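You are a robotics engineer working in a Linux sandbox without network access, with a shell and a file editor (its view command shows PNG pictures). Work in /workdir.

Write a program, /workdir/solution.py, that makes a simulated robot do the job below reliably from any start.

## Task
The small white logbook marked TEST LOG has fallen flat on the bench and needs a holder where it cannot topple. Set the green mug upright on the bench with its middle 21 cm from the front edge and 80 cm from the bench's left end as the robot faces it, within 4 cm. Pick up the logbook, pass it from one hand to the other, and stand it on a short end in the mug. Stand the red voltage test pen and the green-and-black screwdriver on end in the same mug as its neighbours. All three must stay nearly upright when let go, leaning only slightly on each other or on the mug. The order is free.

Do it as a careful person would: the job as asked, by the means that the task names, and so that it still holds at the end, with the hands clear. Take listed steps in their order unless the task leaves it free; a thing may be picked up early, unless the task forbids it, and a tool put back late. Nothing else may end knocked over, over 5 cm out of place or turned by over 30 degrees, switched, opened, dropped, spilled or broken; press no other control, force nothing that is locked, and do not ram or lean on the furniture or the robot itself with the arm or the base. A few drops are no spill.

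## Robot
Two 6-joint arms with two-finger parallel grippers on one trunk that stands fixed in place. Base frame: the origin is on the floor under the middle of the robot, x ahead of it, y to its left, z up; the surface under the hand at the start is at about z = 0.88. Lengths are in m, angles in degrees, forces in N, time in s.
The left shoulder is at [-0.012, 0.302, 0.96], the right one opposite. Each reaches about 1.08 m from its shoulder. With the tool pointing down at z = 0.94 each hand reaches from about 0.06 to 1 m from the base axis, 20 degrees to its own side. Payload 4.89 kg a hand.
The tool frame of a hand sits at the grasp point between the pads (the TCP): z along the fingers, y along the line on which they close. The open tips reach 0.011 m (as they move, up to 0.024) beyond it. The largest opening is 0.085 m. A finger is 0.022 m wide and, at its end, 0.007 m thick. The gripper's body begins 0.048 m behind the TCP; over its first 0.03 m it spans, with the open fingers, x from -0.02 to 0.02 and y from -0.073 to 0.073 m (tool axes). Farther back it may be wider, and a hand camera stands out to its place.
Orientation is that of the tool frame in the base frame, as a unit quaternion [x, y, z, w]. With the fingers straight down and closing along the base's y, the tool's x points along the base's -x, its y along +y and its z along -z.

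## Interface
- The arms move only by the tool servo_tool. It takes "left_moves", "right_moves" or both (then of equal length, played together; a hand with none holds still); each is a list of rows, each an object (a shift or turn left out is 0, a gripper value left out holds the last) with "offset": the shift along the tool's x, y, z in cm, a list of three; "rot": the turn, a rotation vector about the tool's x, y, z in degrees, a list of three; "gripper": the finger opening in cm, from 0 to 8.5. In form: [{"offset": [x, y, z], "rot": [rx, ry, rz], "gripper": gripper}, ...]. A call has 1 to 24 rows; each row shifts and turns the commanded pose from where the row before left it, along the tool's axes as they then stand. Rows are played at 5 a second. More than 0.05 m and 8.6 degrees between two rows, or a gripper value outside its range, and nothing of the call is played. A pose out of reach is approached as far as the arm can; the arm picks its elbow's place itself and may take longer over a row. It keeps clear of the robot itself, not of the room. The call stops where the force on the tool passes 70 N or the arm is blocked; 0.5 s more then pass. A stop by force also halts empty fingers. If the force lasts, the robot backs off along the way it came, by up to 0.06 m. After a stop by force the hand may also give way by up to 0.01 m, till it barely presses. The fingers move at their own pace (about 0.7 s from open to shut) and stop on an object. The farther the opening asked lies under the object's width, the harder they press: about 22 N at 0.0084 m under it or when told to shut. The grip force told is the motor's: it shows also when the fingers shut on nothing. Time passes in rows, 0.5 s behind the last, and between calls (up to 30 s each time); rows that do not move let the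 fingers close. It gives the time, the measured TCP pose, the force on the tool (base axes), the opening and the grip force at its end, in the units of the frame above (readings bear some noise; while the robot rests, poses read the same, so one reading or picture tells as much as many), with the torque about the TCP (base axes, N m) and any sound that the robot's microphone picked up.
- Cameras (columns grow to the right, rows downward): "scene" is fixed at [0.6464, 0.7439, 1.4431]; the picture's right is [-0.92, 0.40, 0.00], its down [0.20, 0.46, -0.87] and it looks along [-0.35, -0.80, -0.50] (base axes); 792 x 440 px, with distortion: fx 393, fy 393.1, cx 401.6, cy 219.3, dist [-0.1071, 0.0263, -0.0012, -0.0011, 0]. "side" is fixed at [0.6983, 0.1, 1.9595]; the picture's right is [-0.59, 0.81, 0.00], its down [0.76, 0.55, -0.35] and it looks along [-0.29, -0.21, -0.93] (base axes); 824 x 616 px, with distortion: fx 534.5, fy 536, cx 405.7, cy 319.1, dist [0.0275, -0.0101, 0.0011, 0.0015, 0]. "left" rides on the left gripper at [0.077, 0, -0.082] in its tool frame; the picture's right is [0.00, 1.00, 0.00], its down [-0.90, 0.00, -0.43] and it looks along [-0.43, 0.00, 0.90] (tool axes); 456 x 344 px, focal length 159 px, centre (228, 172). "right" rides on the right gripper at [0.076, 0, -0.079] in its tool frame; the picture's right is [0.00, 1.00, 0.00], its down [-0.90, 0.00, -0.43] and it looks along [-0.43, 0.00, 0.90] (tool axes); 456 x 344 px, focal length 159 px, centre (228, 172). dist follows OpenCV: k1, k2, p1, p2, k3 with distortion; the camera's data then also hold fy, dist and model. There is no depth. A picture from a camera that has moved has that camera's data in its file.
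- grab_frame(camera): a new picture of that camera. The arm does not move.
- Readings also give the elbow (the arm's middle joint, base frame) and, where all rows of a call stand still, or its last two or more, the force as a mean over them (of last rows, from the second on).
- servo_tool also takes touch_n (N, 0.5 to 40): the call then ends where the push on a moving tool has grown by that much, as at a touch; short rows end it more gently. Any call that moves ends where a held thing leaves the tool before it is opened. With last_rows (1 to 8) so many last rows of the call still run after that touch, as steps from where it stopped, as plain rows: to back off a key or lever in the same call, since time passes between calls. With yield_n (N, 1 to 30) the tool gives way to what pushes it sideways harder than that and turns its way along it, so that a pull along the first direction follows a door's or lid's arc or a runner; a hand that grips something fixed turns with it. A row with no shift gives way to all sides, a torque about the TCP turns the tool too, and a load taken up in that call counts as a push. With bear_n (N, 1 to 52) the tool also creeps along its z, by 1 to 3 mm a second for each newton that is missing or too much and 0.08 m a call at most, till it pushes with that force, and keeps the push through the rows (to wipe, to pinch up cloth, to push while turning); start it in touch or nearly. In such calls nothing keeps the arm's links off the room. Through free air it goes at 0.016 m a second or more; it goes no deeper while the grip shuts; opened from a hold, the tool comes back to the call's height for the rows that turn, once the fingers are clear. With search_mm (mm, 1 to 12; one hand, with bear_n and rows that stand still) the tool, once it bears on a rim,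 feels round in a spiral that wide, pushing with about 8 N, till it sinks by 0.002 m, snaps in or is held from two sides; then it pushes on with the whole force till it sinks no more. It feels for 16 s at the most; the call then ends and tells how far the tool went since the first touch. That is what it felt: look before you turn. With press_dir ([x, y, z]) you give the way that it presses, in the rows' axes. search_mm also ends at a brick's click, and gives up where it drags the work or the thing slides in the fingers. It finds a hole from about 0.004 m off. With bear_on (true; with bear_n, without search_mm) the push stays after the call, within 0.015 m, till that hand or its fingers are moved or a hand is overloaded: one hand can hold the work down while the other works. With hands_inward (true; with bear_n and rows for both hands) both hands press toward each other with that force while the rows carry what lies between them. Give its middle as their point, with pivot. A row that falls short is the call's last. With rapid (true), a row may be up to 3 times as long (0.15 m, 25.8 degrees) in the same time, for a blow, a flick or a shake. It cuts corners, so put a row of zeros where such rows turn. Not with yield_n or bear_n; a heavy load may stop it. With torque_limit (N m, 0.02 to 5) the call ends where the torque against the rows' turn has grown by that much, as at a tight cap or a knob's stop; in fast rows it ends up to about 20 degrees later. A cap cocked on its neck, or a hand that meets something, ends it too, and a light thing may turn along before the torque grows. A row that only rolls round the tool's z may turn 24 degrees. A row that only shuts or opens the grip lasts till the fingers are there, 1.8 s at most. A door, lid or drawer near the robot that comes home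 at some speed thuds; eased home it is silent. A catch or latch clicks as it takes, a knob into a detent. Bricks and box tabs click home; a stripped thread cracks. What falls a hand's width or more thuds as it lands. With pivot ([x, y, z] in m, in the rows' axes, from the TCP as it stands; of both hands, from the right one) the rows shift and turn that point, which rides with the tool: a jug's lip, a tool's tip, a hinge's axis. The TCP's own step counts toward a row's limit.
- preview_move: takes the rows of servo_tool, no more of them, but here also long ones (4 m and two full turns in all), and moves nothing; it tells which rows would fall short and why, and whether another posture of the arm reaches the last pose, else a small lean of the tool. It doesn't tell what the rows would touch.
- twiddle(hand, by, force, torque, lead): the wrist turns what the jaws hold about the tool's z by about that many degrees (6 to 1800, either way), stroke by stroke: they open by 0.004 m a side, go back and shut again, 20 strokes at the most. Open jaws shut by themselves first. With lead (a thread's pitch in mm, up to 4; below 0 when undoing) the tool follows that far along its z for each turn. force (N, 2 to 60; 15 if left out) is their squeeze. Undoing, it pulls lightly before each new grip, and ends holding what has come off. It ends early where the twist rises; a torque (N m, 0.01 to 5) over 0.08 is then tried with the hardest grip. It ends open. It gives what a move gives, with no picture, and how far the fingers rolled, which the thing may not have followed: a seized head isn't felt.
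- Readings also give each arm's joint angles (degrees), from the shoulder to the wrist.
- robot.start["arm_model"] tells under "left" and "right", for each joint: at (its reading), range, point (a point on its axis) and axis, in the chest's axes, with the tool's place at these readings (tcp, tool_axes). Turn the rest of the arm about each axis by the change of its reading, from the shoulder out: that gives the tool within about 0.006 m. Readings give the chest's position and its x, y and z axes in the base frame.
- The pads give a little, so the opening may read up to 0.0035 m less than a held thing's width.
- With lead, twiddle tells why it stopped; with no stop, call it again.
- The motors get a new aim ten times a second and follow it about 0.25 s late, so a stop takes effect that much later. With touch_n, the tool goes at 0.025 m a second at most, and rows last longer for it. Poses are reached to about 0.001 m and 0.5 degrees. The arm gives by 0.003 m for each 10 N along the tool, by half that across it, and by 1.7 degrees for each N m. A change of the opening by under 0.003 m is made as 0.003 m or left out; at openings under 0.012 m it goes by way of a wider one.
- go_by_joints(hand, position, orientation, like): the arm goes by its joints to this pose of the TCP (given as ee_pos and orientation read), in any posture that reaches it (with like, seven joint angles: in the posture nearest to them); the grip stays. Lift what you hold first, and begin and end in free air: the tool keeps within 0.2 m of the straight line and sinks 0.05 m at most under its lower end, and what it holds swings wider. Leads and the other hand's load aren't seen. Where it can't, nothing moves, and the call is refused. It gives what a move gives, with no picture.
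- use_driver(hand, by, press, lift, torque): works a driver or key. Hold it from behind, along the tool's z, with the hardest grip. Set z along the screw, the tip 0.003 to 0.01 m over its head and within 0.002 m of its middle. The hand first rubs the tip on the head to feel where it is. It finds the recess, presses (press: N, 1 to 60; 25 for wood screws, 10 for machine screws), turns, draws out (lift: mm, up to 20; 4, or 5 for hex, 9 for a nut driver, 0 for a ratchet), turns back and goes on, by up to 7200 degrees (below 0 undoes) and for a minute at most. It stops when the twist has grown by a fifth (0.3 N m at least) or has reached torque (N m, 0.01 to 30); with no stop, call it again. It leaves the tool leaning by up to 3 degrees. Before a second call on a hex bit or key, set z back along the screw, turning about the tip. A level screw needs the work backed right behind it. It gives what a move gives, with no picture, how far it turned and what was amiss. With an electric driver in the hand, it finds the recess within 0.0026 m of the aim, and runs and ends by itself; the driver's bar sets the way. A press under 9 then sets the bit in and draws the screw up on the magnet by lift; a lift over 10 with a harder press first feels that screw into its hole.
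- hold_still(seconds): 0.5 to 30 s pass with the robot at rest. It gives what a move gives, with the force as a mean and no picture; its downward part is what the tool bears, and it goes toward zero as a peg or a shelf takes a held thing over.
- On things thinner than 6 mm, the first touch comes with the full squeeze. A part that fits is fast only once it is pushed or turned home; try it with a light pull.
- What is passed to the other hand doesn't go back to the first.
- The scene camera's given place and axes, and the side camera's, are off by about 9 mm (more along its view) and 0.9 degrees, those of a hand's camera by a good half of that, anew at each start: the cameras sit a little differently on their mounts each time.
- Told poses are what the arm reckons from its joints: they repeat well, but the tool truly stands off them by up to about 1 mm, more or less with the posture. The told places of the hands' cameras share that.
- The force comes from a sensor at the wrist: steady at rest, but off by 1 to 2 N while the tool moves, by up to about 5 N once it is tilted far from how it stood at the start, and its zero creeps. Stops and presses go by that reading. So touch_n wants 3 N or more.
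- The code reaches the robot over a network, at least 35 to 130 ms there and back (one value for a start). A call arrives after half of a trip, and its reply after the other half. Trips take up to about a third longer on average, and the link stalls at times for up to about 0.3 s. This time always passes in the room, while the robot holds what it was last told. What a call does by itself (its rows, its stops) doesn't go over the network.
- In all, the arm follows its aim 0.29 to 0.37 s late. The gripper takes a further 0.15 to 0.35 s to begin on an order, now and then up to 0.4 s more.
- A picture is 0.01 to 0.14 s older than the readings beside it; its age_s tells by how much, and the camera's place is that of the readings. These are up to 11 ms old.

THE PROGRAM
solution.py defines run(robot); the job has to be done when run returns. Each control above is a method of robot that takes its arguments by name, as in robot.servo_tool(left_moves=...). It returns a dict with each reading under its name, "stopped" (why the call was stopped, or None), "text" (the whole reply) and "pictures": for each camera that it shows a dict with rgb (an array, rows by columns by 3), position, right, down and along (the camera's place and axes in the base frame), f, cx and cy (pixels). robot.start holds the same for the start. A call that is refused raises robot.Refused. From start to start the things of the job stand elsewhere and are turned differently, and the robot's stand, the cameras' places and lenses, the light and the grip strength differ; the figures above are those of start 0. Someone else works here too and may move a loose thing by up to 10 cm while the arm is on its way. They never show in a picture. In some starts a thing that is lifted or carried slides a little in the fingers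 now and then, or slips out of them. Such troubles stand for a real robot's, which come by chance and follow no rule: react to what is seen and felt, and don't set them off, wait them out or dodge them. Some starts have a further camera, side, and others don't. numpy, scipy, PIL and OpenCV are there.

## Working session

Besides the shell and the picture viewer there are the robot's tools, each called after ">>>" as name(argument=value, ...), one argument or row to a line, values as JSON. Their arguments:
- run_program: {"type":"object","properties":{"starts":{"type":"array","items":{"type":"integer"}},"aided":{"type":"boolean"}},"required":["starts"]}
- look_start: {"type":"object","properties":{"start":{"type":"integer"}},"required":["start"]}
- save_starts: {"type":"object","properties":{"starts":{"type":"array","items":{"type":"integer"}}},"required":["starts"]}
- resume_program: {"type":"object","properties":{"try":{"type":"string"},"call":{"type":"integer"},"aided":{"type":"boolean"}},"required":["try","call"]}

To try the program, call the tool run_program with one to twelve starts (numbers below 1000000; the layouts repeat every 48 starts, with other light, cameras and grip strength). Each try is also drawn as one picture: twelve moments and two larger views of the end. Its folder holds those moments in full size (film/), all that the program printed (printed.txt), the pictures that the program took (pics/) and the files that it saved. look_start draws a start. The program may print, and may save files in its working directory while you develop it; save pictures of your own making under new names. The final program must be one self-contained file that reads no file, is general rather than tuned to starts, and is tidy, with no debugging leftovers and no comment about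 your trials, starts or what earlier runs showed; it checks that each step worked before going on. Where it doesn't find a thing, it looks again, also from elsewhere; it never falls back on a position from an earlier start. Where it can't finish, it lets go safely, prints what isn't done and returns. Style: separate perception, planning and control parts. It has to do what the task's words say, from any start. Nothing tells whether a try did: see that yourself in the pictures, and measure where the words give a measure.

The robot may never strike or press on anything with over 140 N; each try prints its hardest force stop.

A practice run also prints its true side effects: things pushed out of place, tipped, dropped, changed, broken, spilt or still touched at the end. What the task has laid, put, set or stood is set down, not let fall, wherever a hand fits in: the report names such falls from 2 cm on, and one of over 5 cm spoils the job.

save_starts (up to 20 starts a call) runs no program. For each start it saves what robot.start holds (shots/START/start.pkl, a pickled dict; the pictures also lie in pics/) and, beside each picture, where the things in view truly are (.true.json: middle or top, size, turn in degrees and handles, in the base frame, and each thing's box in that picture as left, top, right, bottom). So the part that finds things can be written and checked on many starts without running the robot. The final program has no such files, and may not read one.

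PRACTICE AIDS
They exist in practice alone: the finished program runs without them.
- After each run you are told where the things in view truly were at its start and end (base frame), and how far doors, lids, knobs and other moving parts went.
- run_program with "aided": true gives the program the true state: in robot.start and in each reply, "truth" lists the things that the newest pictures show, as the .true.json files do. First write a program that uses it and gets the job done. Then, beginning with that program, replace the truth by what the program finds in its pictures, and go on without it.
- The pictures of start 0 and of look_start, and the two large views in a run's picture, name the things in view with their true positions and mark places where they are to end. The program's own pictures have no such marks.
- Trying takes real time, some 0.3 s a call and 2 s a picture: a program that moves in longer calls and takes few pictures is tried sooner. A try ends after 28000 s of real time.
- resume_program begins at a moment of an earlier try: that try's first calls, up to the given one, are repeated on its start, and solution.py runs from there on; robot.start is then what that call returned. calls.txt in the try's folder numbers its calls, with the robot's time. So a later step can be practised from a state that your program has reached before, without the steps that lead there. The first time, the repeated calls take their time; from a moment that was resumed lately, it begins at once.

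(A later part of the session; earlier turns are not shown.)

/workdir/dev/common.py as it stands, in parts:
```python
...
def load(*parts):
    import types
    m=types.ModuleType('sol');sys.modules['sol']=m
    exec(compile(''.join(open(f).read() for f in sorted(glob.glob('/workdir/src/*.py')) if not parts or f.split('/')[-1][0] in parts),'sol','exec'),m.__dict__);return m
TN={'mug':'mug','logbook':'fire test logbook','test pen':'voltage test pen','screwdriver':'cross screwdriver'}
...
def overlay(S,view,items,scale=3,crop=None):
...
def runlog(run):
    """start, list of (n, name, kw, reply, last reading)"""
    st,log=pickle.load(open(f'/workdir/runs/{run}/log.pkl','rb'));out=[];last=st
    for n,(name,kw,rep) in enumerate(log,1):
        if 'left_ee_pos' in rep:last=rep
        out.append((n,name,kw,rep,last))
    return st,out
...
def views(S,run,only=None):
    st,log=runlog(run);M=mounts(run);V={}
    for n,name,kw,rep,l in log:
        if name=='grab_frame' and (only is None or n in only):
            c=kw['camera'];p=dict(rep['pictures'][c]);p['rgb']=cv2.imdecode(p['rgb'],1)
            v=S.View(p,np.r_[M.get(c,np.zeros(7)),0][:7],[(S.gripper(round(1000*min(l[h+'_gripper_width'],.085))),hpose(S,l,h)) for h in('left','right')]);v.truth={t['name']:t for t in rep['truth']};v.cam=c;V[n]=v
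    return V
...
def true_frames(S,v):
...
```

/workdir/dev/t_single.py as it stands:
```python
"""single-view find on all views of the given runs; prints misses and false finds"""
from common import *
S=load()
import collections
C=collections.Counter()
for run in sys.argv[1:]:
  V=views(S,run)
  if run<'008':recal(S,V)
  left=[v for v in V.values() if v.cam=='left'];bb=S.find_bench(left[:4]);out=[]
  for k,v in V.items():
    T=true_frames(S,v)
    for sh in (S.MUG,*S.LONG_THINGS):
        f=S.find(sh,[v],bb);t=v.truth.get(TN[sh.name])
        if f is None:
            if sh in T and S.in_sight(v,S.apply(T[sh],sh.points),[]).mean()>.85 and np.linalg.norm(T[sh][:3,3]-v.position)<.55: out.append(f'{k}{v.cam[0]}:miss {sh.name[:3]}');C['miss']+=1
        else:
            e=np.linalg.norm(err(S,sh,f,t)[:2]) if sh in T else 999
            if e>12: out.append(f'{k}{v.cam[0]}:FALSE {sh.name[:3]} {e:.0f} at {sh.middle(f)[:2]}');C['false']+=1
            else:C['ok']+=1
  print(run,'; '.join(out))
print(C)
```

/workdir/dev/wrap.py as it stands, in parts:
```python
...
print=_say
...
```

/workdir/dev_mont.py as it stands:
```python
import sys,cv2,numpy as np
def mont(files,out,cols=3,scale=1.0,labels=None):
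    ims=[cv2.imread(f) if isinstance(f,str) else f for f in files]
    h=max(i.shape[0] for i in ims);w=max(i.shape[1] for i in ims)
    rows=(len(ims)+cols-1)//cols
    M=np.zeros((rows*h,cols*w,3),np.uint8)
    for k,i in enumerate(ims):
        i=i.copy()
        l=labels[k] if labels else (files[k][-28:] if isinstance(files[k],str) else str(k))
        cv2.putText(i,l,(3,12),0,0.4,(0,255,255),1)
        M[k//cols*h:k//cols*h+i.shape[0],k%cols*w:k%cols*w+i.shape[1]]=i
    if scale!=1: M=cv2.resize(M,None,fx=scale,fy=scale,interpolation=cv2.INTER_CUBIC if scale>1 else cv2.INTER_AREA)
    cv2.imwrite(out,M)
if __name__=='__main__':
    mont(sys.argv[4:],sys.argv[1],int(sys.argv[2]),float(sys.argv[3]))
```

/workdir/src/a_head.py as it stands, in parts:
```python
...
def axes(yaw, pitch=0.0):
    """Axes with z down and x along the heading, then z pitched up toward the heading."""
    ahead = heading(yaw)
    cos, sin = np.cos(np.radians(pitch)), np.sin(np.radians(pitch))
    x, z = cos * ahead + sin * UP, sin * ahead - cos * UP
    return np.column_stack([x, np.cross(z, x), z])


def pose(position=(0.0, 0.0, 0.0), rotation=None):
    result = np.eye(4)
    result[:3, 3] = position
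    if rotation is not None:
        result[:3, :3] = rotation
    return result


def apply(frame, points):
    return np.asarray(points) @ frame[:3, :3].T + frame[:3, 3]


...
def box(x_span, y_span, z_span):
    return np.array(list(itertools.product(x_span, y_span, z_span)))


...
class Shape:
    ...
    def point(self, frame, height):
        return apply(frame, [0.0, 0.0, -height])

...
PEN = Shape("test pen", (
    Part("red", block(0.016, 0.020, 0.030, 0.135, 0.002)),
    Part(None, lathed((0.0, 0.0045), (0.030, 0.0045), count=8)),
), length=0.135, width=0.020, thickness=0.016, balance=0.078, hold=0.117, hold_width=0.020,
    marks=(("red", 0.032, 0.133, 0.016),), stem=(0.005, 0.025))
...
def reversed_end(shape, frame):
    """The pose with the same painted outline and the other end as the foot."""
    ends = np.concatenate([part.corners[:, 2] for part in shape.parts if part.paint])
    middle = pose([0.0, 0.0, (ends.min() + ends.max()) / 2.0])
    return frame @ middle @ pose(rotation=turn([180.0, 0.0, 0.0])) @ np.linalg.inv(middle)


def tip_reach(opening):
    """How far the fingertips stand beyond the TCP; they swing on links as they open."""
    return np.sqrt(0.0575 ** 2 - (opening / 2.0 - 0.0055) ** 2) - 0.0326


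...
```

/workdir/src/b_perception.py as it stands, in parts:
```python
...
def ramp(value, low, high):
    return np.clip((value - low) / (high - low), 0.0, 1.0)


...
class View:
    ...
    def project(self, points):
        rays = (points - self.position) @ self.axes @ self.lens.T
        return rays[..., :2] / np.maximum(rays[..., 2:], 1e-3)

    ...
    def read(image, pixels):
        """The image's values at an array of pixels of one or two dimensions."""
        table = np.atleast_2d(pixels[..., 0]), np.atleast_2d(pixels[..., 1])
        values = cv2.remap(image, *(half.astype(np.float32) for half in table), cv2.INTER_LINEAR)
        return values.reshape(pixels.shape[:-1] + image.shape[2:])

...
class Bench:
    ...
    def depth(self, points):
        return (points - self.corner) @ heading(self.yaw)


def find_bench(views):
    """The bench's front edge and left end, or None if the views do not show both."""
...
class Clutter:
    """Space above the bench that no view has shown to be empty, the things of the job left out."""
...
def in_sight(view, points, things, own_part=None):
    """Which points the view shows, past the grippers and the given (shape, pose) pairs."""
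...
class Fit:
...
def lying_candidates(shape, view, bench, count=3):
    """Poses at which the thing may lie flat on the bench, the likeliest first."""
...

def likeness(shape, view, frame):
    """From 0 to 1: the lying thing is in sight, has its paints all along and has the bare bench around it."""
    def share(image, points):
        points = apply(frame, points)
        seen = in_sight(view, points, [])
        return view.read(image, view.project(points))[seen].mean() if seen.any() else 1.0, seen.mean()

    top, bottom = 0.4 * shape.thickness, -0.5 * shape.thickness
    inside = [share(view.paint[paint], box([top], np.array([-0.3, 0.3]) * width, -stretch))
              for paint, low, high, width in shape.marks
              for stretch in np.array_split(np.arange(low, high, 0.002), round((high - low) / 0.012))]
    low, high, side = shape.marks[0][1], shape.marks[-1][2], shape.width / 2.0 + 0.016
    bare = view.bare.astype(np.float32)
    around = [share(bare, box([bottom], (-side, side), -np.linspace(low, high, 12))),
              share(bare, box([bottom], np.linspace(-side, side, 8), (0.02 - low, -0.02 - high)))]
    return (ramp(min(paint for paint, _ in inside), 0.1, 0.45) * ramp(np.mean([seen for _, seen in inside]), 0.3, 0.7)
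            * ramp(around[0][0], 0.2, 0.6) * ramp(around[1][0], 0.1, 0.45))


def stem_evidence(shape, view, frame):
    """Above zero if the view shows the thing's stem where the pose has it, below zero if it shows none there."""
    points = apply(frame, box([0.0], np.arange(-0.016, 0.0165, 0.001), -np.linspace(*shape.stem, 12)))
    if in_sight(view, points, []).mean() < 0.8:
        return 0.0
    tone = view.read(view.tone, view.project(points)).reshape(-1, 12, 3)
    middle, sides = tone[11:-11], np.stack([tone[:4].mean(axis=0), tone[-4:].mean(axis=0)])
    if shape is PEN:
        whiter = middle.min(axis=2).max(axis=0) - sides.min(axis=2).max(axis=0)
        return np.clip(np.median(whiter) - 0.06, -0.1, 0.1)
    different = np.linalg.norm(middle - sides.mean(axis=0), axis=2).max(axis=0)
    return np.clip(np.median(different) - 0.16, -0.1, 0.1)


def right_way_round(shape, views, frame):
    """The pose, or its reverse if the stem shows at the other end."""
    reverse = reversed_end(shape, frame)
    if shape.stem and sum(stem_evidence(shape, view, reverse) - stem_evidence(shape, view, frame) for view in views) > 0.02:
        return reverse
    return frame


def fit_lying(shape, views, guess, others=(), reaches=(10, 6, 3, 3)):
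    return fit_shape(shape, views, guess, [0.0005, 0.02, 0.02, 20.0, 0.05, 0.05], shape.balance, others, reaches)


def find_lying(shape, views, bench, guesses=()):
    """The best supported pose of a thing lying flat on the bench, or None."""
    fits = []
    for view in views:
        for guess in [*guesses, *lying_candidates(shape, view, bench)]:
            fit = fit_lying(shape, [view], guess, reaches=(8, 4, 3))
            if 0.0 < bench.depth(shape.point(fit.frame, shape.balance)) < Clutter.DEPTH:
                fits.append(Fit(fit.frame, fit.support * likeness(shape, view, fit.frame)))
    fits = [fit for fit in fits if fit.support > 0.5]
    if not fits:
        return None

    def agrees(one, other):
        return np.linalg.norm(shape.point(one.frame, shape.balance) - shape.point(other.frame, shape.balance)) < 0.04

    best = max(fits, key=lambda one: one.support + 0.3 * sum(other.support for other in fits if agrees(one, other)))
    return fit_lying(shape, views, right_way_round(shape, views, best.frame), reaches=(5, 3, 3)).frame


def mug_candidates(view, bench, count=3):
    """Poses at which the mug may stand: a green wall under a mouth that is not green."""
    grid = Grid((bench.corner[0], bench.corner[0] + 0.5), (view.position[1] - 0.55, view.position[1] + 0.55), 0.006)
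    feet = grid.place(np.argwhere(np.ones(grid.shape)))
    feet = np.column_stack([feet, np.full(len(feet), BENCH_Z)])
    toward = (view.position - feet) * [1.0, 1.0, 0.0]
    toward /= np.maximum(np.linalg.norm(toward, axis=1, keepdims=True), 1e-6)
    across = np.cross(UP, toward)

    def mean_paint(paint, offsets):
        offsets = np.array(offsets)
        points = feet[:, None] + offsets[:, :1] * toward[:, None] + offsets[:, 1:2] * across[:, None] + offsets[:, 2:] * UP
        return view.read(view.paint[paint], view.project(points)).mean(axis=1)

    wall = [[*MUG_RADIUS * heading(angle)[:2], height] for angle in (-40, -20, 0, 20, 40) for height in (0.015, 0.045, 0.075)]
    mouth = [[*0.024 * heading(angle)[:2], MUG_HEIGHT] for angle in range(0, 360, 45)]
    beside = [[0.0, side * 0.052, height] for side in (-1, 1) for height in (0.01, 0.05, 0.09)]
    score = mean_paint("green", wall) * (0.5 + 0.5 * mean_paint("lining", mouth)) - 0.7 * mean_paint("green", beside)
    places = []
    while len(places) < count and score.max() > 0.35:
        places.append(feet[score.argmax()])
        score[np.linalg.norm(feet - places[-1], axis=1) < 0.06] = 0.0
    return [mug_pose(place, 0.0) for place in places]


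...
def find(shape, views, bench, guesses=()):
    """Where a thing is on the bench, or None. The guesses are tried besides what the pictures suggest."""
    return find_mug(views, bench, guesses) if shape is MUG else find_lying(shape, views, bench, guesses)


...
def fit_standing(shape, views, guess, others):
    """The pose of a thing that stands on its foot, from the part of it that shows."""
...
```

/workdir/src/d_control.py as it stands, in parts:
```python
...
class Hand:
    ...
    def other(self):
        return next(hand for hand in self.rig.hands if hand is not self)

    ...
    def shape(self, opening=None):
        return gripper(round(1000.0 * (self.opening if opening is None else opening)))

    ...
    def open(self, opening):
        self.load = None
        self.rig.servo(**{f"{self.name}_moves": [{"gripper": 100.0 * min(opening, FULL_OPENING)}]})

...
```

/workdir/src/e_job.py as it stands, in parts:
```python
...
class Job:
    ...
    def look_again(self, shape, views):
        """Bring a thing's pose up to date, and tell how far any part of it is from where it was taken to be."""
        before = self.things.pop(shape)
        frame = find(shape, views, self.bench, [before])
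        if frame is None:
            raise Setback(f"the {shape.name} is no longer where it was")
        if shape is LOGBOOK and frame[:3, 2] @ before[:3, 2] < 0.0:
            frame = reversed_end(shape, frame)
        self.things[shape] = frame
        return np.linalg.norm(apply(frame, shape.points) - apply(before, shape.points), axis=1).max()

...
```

View /workdir/v/a.png

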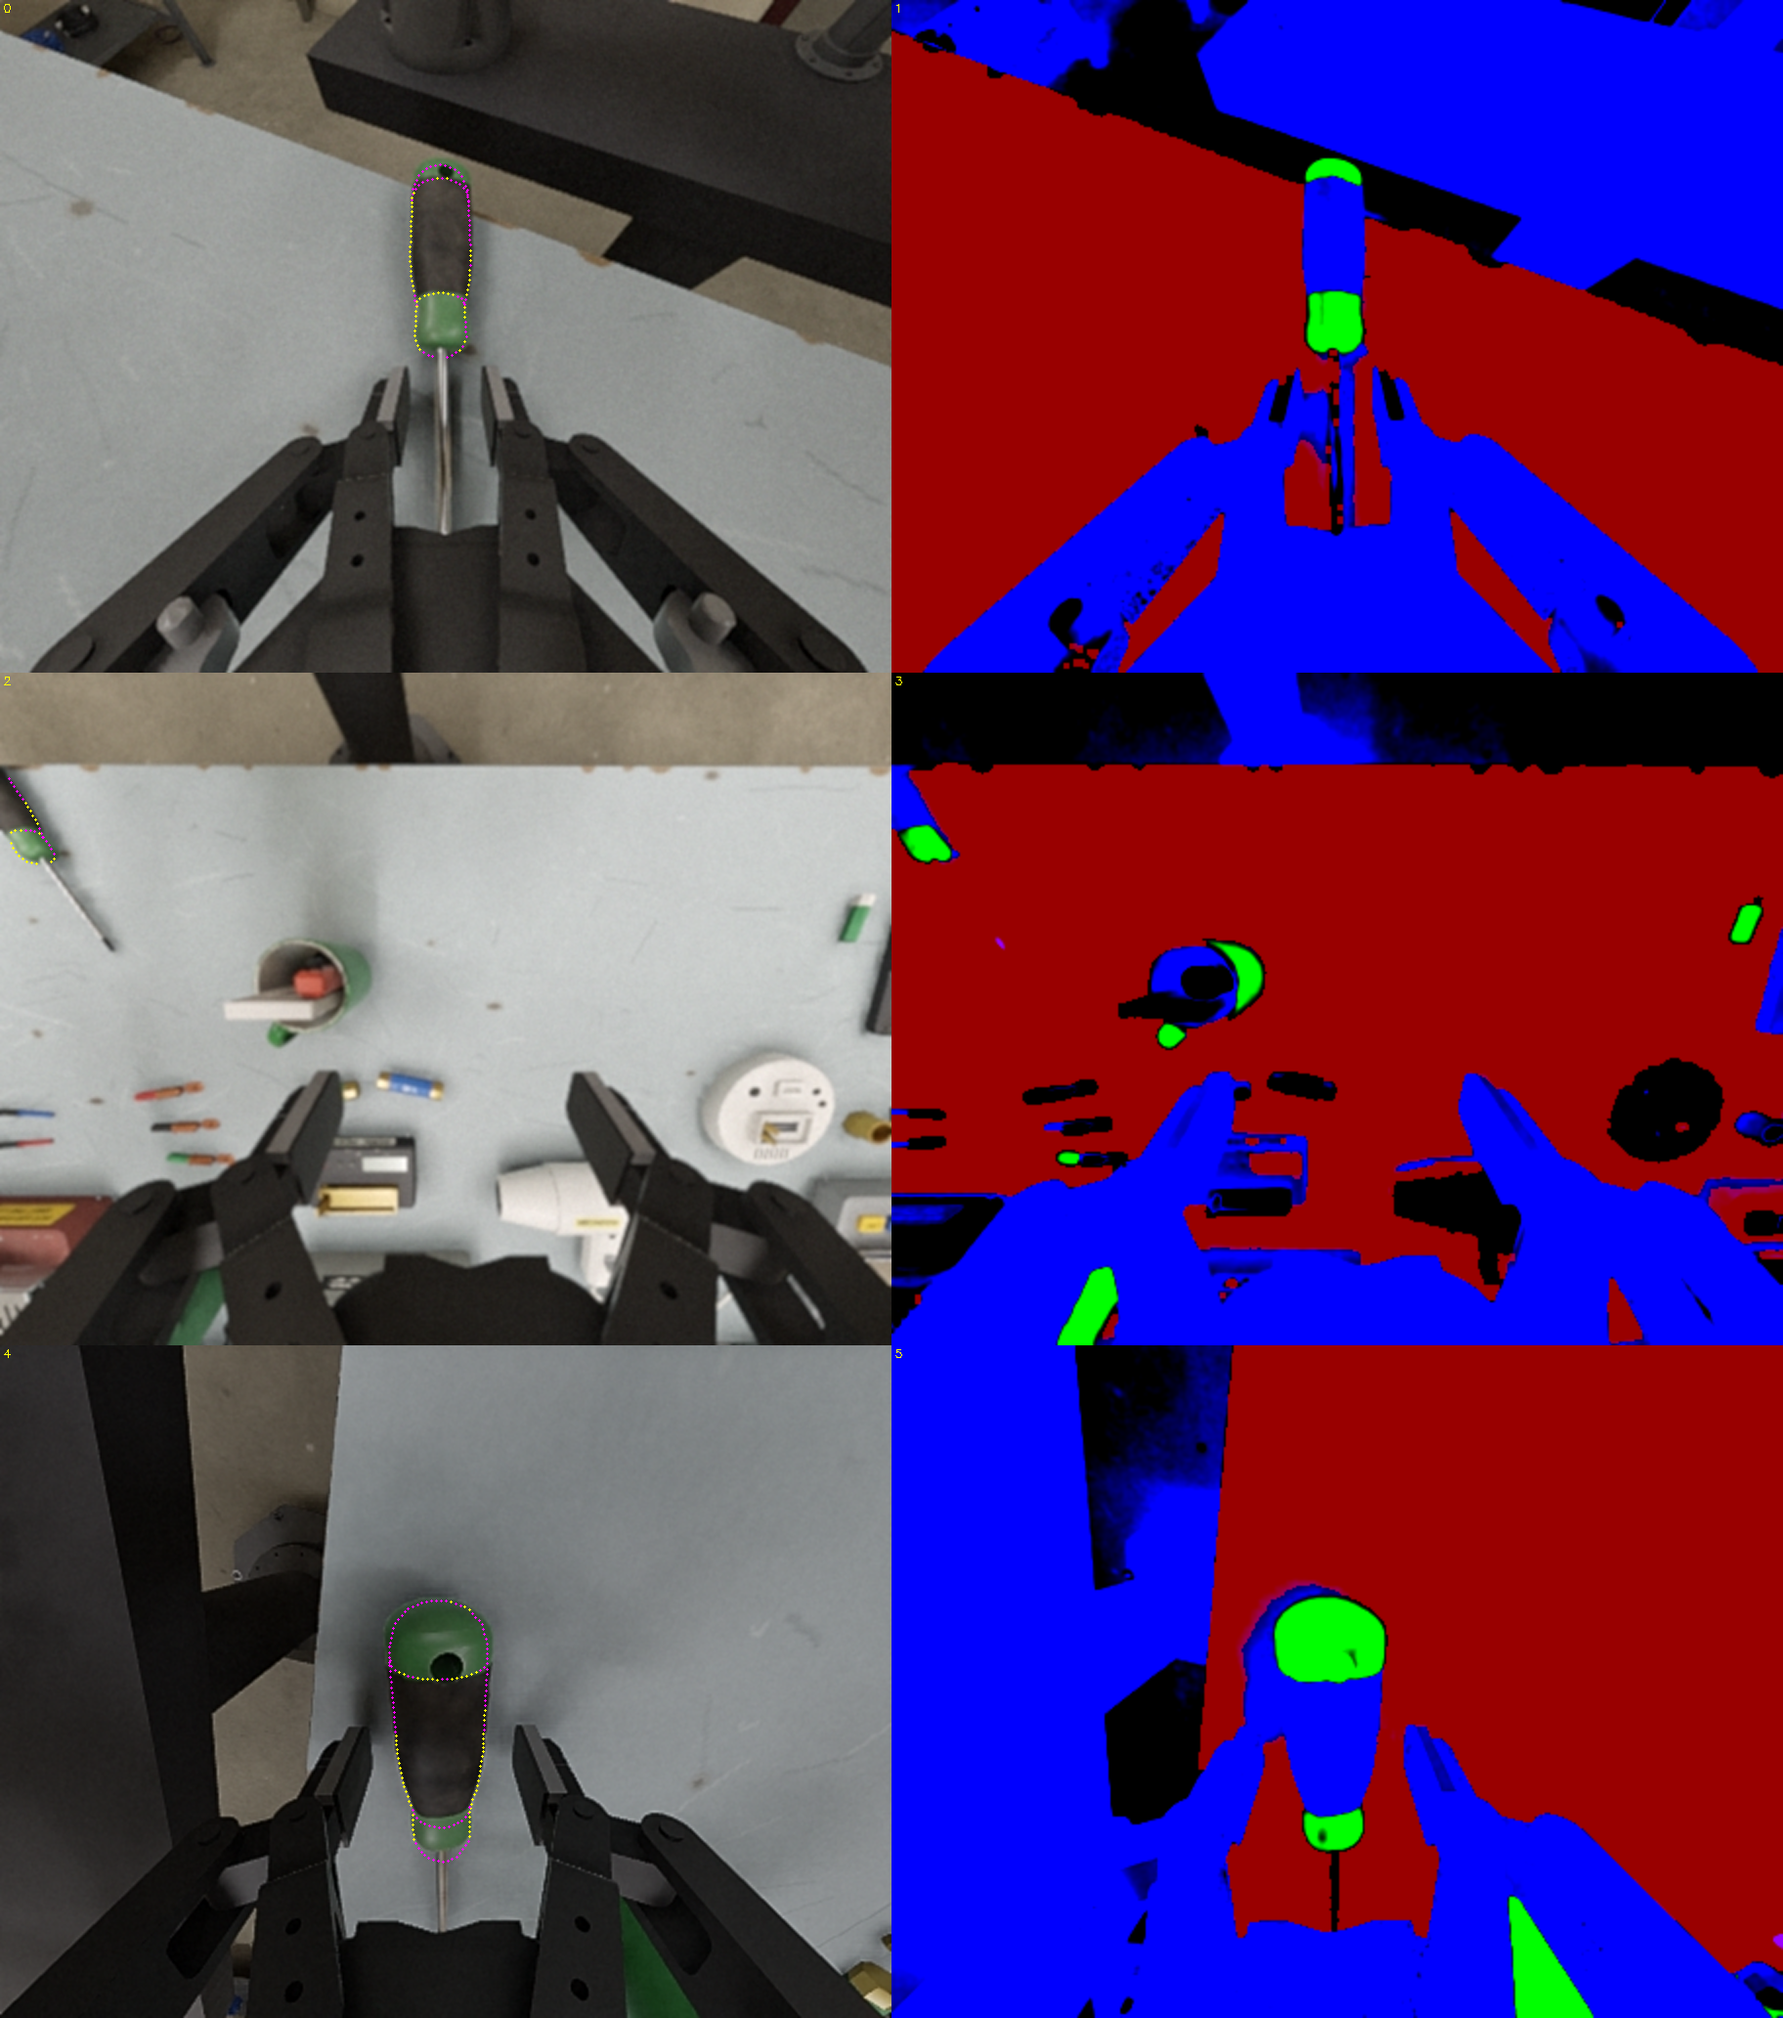

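```bash
cd /workdir && python3 - <<'E'
p='src/b_perception.py';s=open(p).read()
a=s.index('def likeness');b=s.index('def stem_evidence')
s=s[:a]+'''def likeness(shape, view, frame, bench):
    """From 0 to 1: the lying thing is in sight, has its paints all along and has the bare bench around it."""
    def share(image, points):
        points = apply(frame, points)
        seen = in_sight(view, points, []) & (bench.depth(points) > 0.005)
        return view.read(image, view.project(points))[seen].mean() if seen.any() else 1.0, seen.mean()

    any_paint = np.max([view.paint[paint] for paint, *_ in shape.marks], axis=0)
    inside = [share(0.7 * view.paint[paint] + 0.3 * any_paint, box([0.0], np.array([-0.3, 0.3]) * width, -stretch))
              for paint, low, high, width in shape.marks
              for stretch in np.array_split(np.arange(low, high, 0.002), round((high - low) / 0.012))]
    paints, seen = np.transpose(inside)
    low, high, side = shape.marks[0][1], shape.marks[-1][2], shape.width / 2.0 + 0.016
    bare, bottom = view.bare.astype(np.float32), -shape.thickness / 2.0
    beside, _ = share(bare, box([bottom], (-side, side), -np.linspace(low, high, 12)))
    beyond, _ = share(bare, box([bottom], np.linspace(-side, side, 8), (0.02 - low, -0.02 - high)))
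    return (ramp(paints.min(), 0.1, 0.45) * ramp(seen.mean(), 0.3, 0.7)
            * ramp(beside, 0.2, 0.6) * ramp(beyond, 0.1, 0.45))


'''+s[b:]
a=s.index('    fits = []\n    for view in views:\n        for guess in [*guesses, *lying');b=s.index('    fits = [fit for fit in fits if fit.support > 0.5]')
s=s[:a]+'''    fits = []
    for view in views:
        for guess in [*guesses, *lying_candidates(shape, view, bench)]:
            fit = fit_lying(shape, [view], guess, reaches=(8, 4, 3))
            expected = fit.seen > 30 and any(displacement(shape, known, fit.frame) < 0.012 for known in guesses)
            if 0.0 < bench.depth(shape.point(fit.frame, shape.balance)) < Clutter.DEPTH:
                fits.append(Fit(fit.frame, fit.support * max(likeness(shape, view, fit.frame, bench), 0.8 * expected)))
'''+s[b:]
open(p,'w').write(s)
p='src/a_head.py';s=open(p).read()
s=s.replace('''def tip_reach(''','''def displacement(shape, before, after):
    """How far any part of a thing is at one pose from where it is at the other."""
    return np.linalg.norm(apply(after, shape.points) - apply(before, shape.points), axis=1).max()


def tip_reach(''')
open(p,'w').write(s)
p='src/e_job.py';s=open(p).read()
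s=s.replace("return np.linalg.norm(apply(frame, shape.points) - apply(before, shape.points), axis=1).max()","return displacement(shape, before, frame)")
open(p,'w').write(s)
E
timeout 550 python3 dev/t_single.py 008_start0 008_start3 008_start6 008_start8 2>&1 | grep -v Warn
```

```text
008_start0 29r:miss scr; 38r:miss scr; 53r:miss scr; 74r:miss mug; 119r:miss scr; 134r:miss scr; 149r:miss scr; 164r:miss scr; 169l:FALSE scr 106 at [ 0.34 -0.27]; 179r:miss scr
008_start3 25r:miss mug; 29r:miss scr; 31r:miss scr; 53r:miss tes; 53r:miss scr; 65l:miss tes; 74r:miss mug; 74r:FALSE tes 28 at [0.48 0.22]; 75l:miss scr; 88l:miss scr; 95l:miss tes; 102r:miss scr; 114l:FALSE tes 999 at [ 0.8  -0.25]; 115r:miss scr
008_start6 38r:miss mug; 63l:miss scr; 72r:miss mug; 73l:miss scr; 86l:miss scr; 98r:miss scr; 118r:miss scr; 136r:miss mug
008_start8 51r:FALSE tes 13 at [0.65 0.29]; 78r:miss mug; 91r:FALSE scr 99 at [ 0.61 -0.28]; 114l:FALSE scr 99 at [ 0.61 -0.28]; 127l:FALSE scr 98 at [ 0.61 -0.28]; 134r:miss scr
Counter({'ok': 289, 'miss': 31, 'false': 7})
```

```bash
cd /workdir && cat > dev/t1.py <<'E'
from common import *
S=load();ims=[]
for run,ks in (('008_start0',[29,38,119,169]),('008_start3',[29,31,53,88,95,114]),('008_start8',[91,114])):
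    V=views(S,run,only=ks+[3,5,7,9]);b=S.find_bench([V[k] for k in (3,5,7,9) if k in V])
    for k in ks:
        v=V[k];sh=S.PEN if (run[-1],k) in(('3',95),('3',114)) else S.SCREWDRIVER;f=true_frames(S,v).get(sh);o=[]
        for g in ([f] if f is not None else [])+S.lying_candidates(sh,v,b):
            fit=S.fit_lying(sh,[v],g,reaches=(8,4,3));o.append(f"{S.displacement(sh,f,fit.frame)*1e3 if f is not None else -1:.0f}mm {fit.support:.2f}*{S.likeness(sh,v,fit.frame,b):.2f} st{S.stem_evidence(sh,v,fit.frame):.2f}")
        print(run,k,' | '.join(o));ims.append(overlay(S,v,[(sh,f if f is not None else S.find(sh,[v],b))],3,320))
mont(ims,'v/a.png',6)
E
timeout 500 python3 dev/t1.py 2>&1 | grep -v Warn
```

```text
008_start0 29 3mm 0.84*0.55 st0.10 | 2mm 0.83*0.53 st0.10 | 308mm 0.60*0.38 st-0.10 | 385mm 0.19*0.00 st-0.10
008_start0 38 1mm 0.83*0.42 st0.10 | 1mm 0.83*0.41 st0.10 | 309mm 0.57*0.34 st-0.10 | 337mm 0.21*0.00 st0.00
008_start0 119 2mm 0.78*0.20 st0.00 | 2mm 0.79*0.20 st0.00 | 310mm 0.53*0.45 st-0.06
008_start0 169 7mm 0.66*0.63 st0.10 | 23mm 0.55*1.00 st-0.10 | 309mm 0.32*0.79 st0.00 | 418mm 0.43*0.00 st-0.10
008_start3 29 2mm 0.68*0.68 st0.10 | 2mm 0.69*0.69 st0.10 | 308mm 0.55*0.55 st0.00 | 542mm 0.20*0.43 st0.00
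008_start3 31 1mm 0.83*0.57 st0.10 | 1mm 0.83*0.57 st0.10 | 308mm 0.48*0.57 st0.00 | 616mm 0.25*0.43 st-0.10
008_start3 53 3mm 0.67*0.68 st0.10 | 2mm 0.66*0.70 st0.10 | 308mm 0.50*0.57 st0.00 | 183mm 0.24*0.00 st0.02
008_start3 88 5mm 0.61*0.85 st0.10 | 317mm 0.30*0.85 st0.00 | 14mm 0.43*0.85 st0.10 | 457mm 0.48*0.10 st0.10
008_start3 95 1mm 1.00*0.75 st0.10 | 166mm 1.00*0.48 st-0.10 | 16mm 0.70*0.00 st0.05 | 219mm 0.57*0.00 st0.00
008_start3 114 -1mm 0.36*0.00 st-0.10 | -1mm 0.81*0.75 st-0.10 | -1mm 0.00*0.00 st-0.10
008_start8 91 8mm 0.79*0.85 st0.00 | 304mm 0.50*0.55 st0.08 | 8mm 0.80*0.83 st0.00 | 338mm 0.32*0.44 st-0.08
008_start8 114 8mm 0.81*0.98 st0.00 | 8mm 0.79*0.96 st0.00 | 303mm 0.56*0.57 st-0.01 | 340mm 0.22*0.47 st-0.07
```

View /workdir/v/a.png

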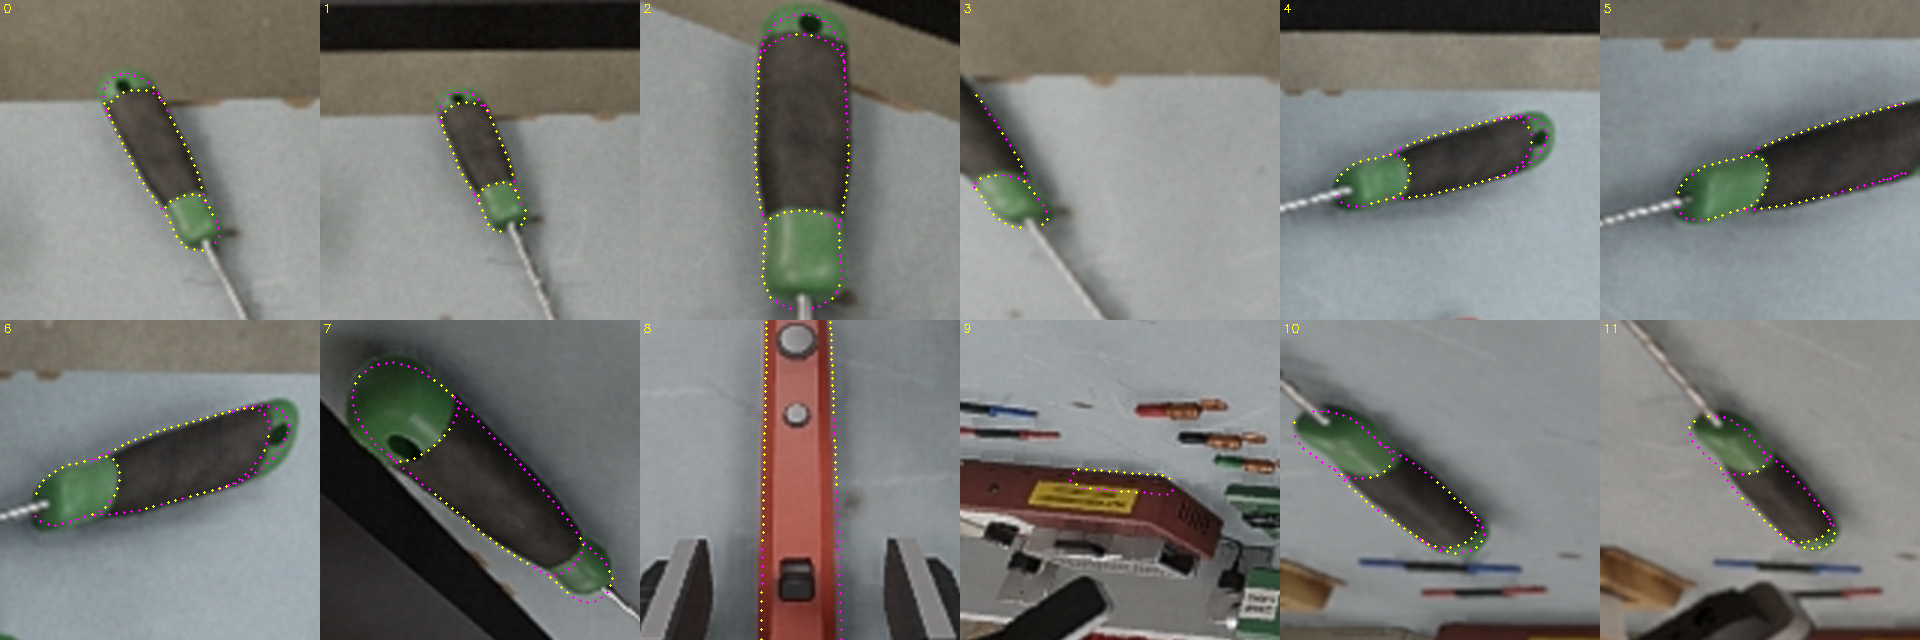

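```bash
cd /workdir && python3 - <<'E'
p='src/b_perception.py';s=open(p).read()
a=s.index('    any_paint = ');b=s.index('    low, high, side = ')
s=s[:a]+'''    any_paint = np.max([view.paint[paint] for paint, *_ in shape.marks], axis=0)
    stretches = [(paint, box([0.0], np.array([-0.3, 0.3]) * width, -heights)) for paint, low, high, width in shape.marks
                 for heights in np.array_split(np.arange(low, high, 0.002), round((high - low) / 0.012))]
    painted, seen = np.transpose([share(any_paint, points) for _, points in stretches])
    own_paint = np.mean([share(view.paint[paint], points)[0] for paint, points in stretches])
'''+s[b:]
s=s.replace("return (ramp(paints.min(), 0.1, 0.45) * ramp(seen.mean(), 0.3, 0.7)","return (ramp(painted.min(), 0.1, 0.45) * ramp(own_paint, 0.3, 0.65) * ramp(seen.mean(), 0.3, 0.7)")
a=s.index('def right_way_round');b=s.index('def fit_lying');s=s[:a]+s[b:]
s=s.replace('''    points = apply(frame, box([0.0], np.arange(-0.016''','''    if not shape.stem:
        return 0.0
    points = apply(frame, box([0.0], np.arange(-0.016''')
a=s.index('def find_lying');b=s.index('def mug_candidates')
s=s[:a]+'''def find_lying(shape, views, bench, guesses=()):
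    """The best supported pose of a thing lying flat on the bench, or None."""
    def score(view, fit, frame):
        expected = fit.seen > 30 and any(displacement(shape, known, frame) < 0.012 for known in guesses)
        return (fit.support * max(likeness(shape, view, frame, bench), 0.8 * expected)
                + 1.5 * stem_evidence(shape, view, frame))

    def agrees(one, other):
        apart = np.linalg.norm(shape.point(one, shape.balance) - shape.point(other, shape.balance))
        return apart < 0.03 and (not shape.stem or one[:3, 2] @ other[:3, 2] > 0.0)

    found = []
    for view in views:
        for guess in [*guesses, *lying_candidates(shape, view, bench)]:
            fit = fit_lying(shape, [view], guess, reaches=(8, 4, 3))
            if 0.0 < bench.depth(shape.point(fit.frame, shape.balance)) < Clutter.DEPTH:
                frames = [fit.frame, reversed_end(shape, fit.frame)] if shape is PEN else [fit.frame]
                found += [Fit(frame, score(view, fit, frame)) for frame in frames]
    found = [fit for fit in found if fit.support > 0.55]
    if not found:
        return None
    best = max(found, key=lambda one: one.support + 0.3 * sum(other.support for other in found
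                                                              if agrees(one.frame, other.frame)))
    return fit_lying(shape, views, best.frame, reaches=(5, 3, 3)).frame


'''+s[b:]
open(p,'w').write(s)
E
timeout 580 python3 dev/t_single.py 008_start0 008_start3 008_start6 008_start8 2>&1 | grep -v Warn
```

```text
008_start0 74r:miss mug; 119r:miss scr; 134r:miss scr; 149r:miss scr; 164r:miss scr; 179r:miss scr
008_start3 25r:miss mug; 53r:miss tes; 65l:miss tes; 74r:miss mug; 75l:miss scr; 88l:miss scr
008_start6 38r:miss mug; 72r:miss mug; 118r:miss scr; 136r:miss mug
008_start8 51r:FALSE tes 13 at [0.65 0.29]; 78r:miss mug
Counter({'ok': 308, 'miss': 17, 'false': 1})
```

```bash
cd /workdir && cat > dev/moves.py <<'E'
from common import *
for run in sys.argv[1:]:
    st,log=runlog(run);last={};o=[]
    for n,name,kw,rep,l in log:
        for t in rep.get('truth',[]):
            if 'switch' in t['name']:continue
            c=np.array(t['centre']);k=t['name'];onb=c[2]<(.93 if k=='mug' else .897)
            near=min(np.linalg.norm(c-l[h+'_ee_pos']) for h in('left','right'))
            if k in last and onb and last[k][2] and np.linalg.norm(c-last[k][0])>.004: o.append(f"{k.split()[-1][:3]}@{last[k][1]}-{n} {((c-last[k][0])*1e3).round()[:2].astype(int).tolist()} yaw{t.get('yaw',0)-last[k][3]:.0f} d{near:.2f}")
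            last[k]=(c,n,onb,t.get('yaw',0))
    print(run,'; '.join(o))
E
python3 dev/moves.py 007_start{0,1} 008_start{0,2,3,4,5,6,7,8}; sed -n '/^4[0-9] /,/^5[3-4] /p' runs/008_start3/trace.txt | head -24 | cut -c1-150
```

```text
007_start0 log@77-78 [0, 0] yaw0 d0.06
007_start1 mug@41-42 [-26, -81] yaw0 d0.13
008_start0 mug@38-39 [14, -80] yaw0 d0.13
008_start2 
008_start3 mug@38-39 [-38, -48] yaw3 d0.15
008_start4 
008_start5 
008_start6 
008_start7 scr@119-120 [2, 15] yaw0 d0.07
008_start8 log@55-56 [12, -95] yaw-3 d0.12
40 grab_frame {'camera': 'right'} look<take<place_mug
     find mug err [-1.1, 1.0] true tilt 0 yaw 180.0 age 0 cpu 0.1
41 t71 R travel<take<place_mug [0.391, -0.327, 1.042] w31.9 F[0.2, 0.3, 0.4] 
42 grab_frame {'camera': 'right'} look<take<place_mug
     find mug err [-1.3, 0.6] true tilt 0 yaw 180.0 age 0 cpu 0.1
43 t72 R move<take<place_mug [0.391, -0.328, 1.042] w31.9 F[0.1, 0.0, 0.4] 
44 t76 R feel<take<place_mug [0.391, -0.328, 0.972] w31.9 F[0.4, -0.2, 0.4] 
45 grab_frame {'camera': 'right'} look<take<place_mug
     find mug err [-1.3, 0.4] true tilt 0 yaw 180.0 age 0 cpu 0.1
46 t78 R close_on<take<place_mug [0.391, -0.328, 0.972] w5.5 F[-0.4, -0.4, 0.9] 
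47 t79 R move<take<place_mug [0.39, -0.328, 0.992] w5.5 F[-0.1, 0.0, -2.7] 
48 t83 R travel<put_down<set_mug_down [0.511, 0.137, 0.992] w5.5 F[0.2, -0.3, -2.8] 
49 t86 R feel<put_down<set_mug_down [0.512, 0.137, 0.973] w5.5 F[-0.1, -0.3, -1.5] stopped in row 13 (right hand): the force on the tool changed by as
50 t87 R open<put_down<set_mug_down [0.512, 0.137, 0.973] w29.9 F[-0.2, -0.3, 0.4] 
51 t89 R move<put_down<set_mug_down [0.512, 0.137, 1.043] w29.9 F[0.0, 0.0, 0.0] 
52 t91 R views_from<place_mug [0.536, -0.04, 1.051] w84.7 F[0.2, -0.1, 0.6] 
53 grab_frame {'camera': 'right'} look<views_from<place_mug
```

```bash
cd /workdir && cat >> dev/common.py <<'E'
def standing_truth(S,sh,t):
    """rough standing pose from the truth's centre"""
    return S.pose(np.array(t['centre'])-[0,0,sh.length/2],S.axes(180.))
def calls_of(run,word):
    return [int(l.split()[0]) for l in open(f'/workdir/runs/{run}/trace.txt') if l[0].isdigit() and 'grab_frame' in l and word in l]
E
cat > dev/t1.py <<'E'
from common import *
S=load();ims=[]
for run,sel in (('008_start2',slice(6,8)),('008_start7',slice(10,12))):
    ks=calls_of(run,'stand_in_mug')[sel];V=views(S,run,only=ks);vs=list(V.values())
    T=vs[0].truth|vs[1].truth;mug=true_frames(S,vs[0])[S.MUG]
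    items=[(sh,standing_truth(S,sh,T[TN[sh.name]])) for sh in S.LONG_THINGS if TN[sh.name] in T and T[TN[sh.name]]['centre'][2]>.93]
    for v in vs:
        print([ (sh.name,round(S.fit_standing(sh,[v],f,[(S.MUG,mug)]+[i for i in items if i[0] is not sh]).support,2)) for sh,f in items])
        ims.append(overlay(S,v,[(S.MUG,mug)]+items,4,560))
mont(ims,'v/a.png',4)
E
timeout 500 python3 dev/t1.py 2>&1 | grep -v Warn
```

```text
[('logbook', np.float64(0.31)), ('test pen', np.float64(1.0))]
[('logbook', np.float64(0.3)), ('test pen', np.float64(1.0))]
[('logbook', np.float64(0.47)), ('test pen', np.float64(0.94)), ('screwdriver', np.float64(0.72))]
[('logbook', np.float64(0.38)), ('test pen', np.float64(0.52)), ('screwdriver', np.float64(0.62))]
```

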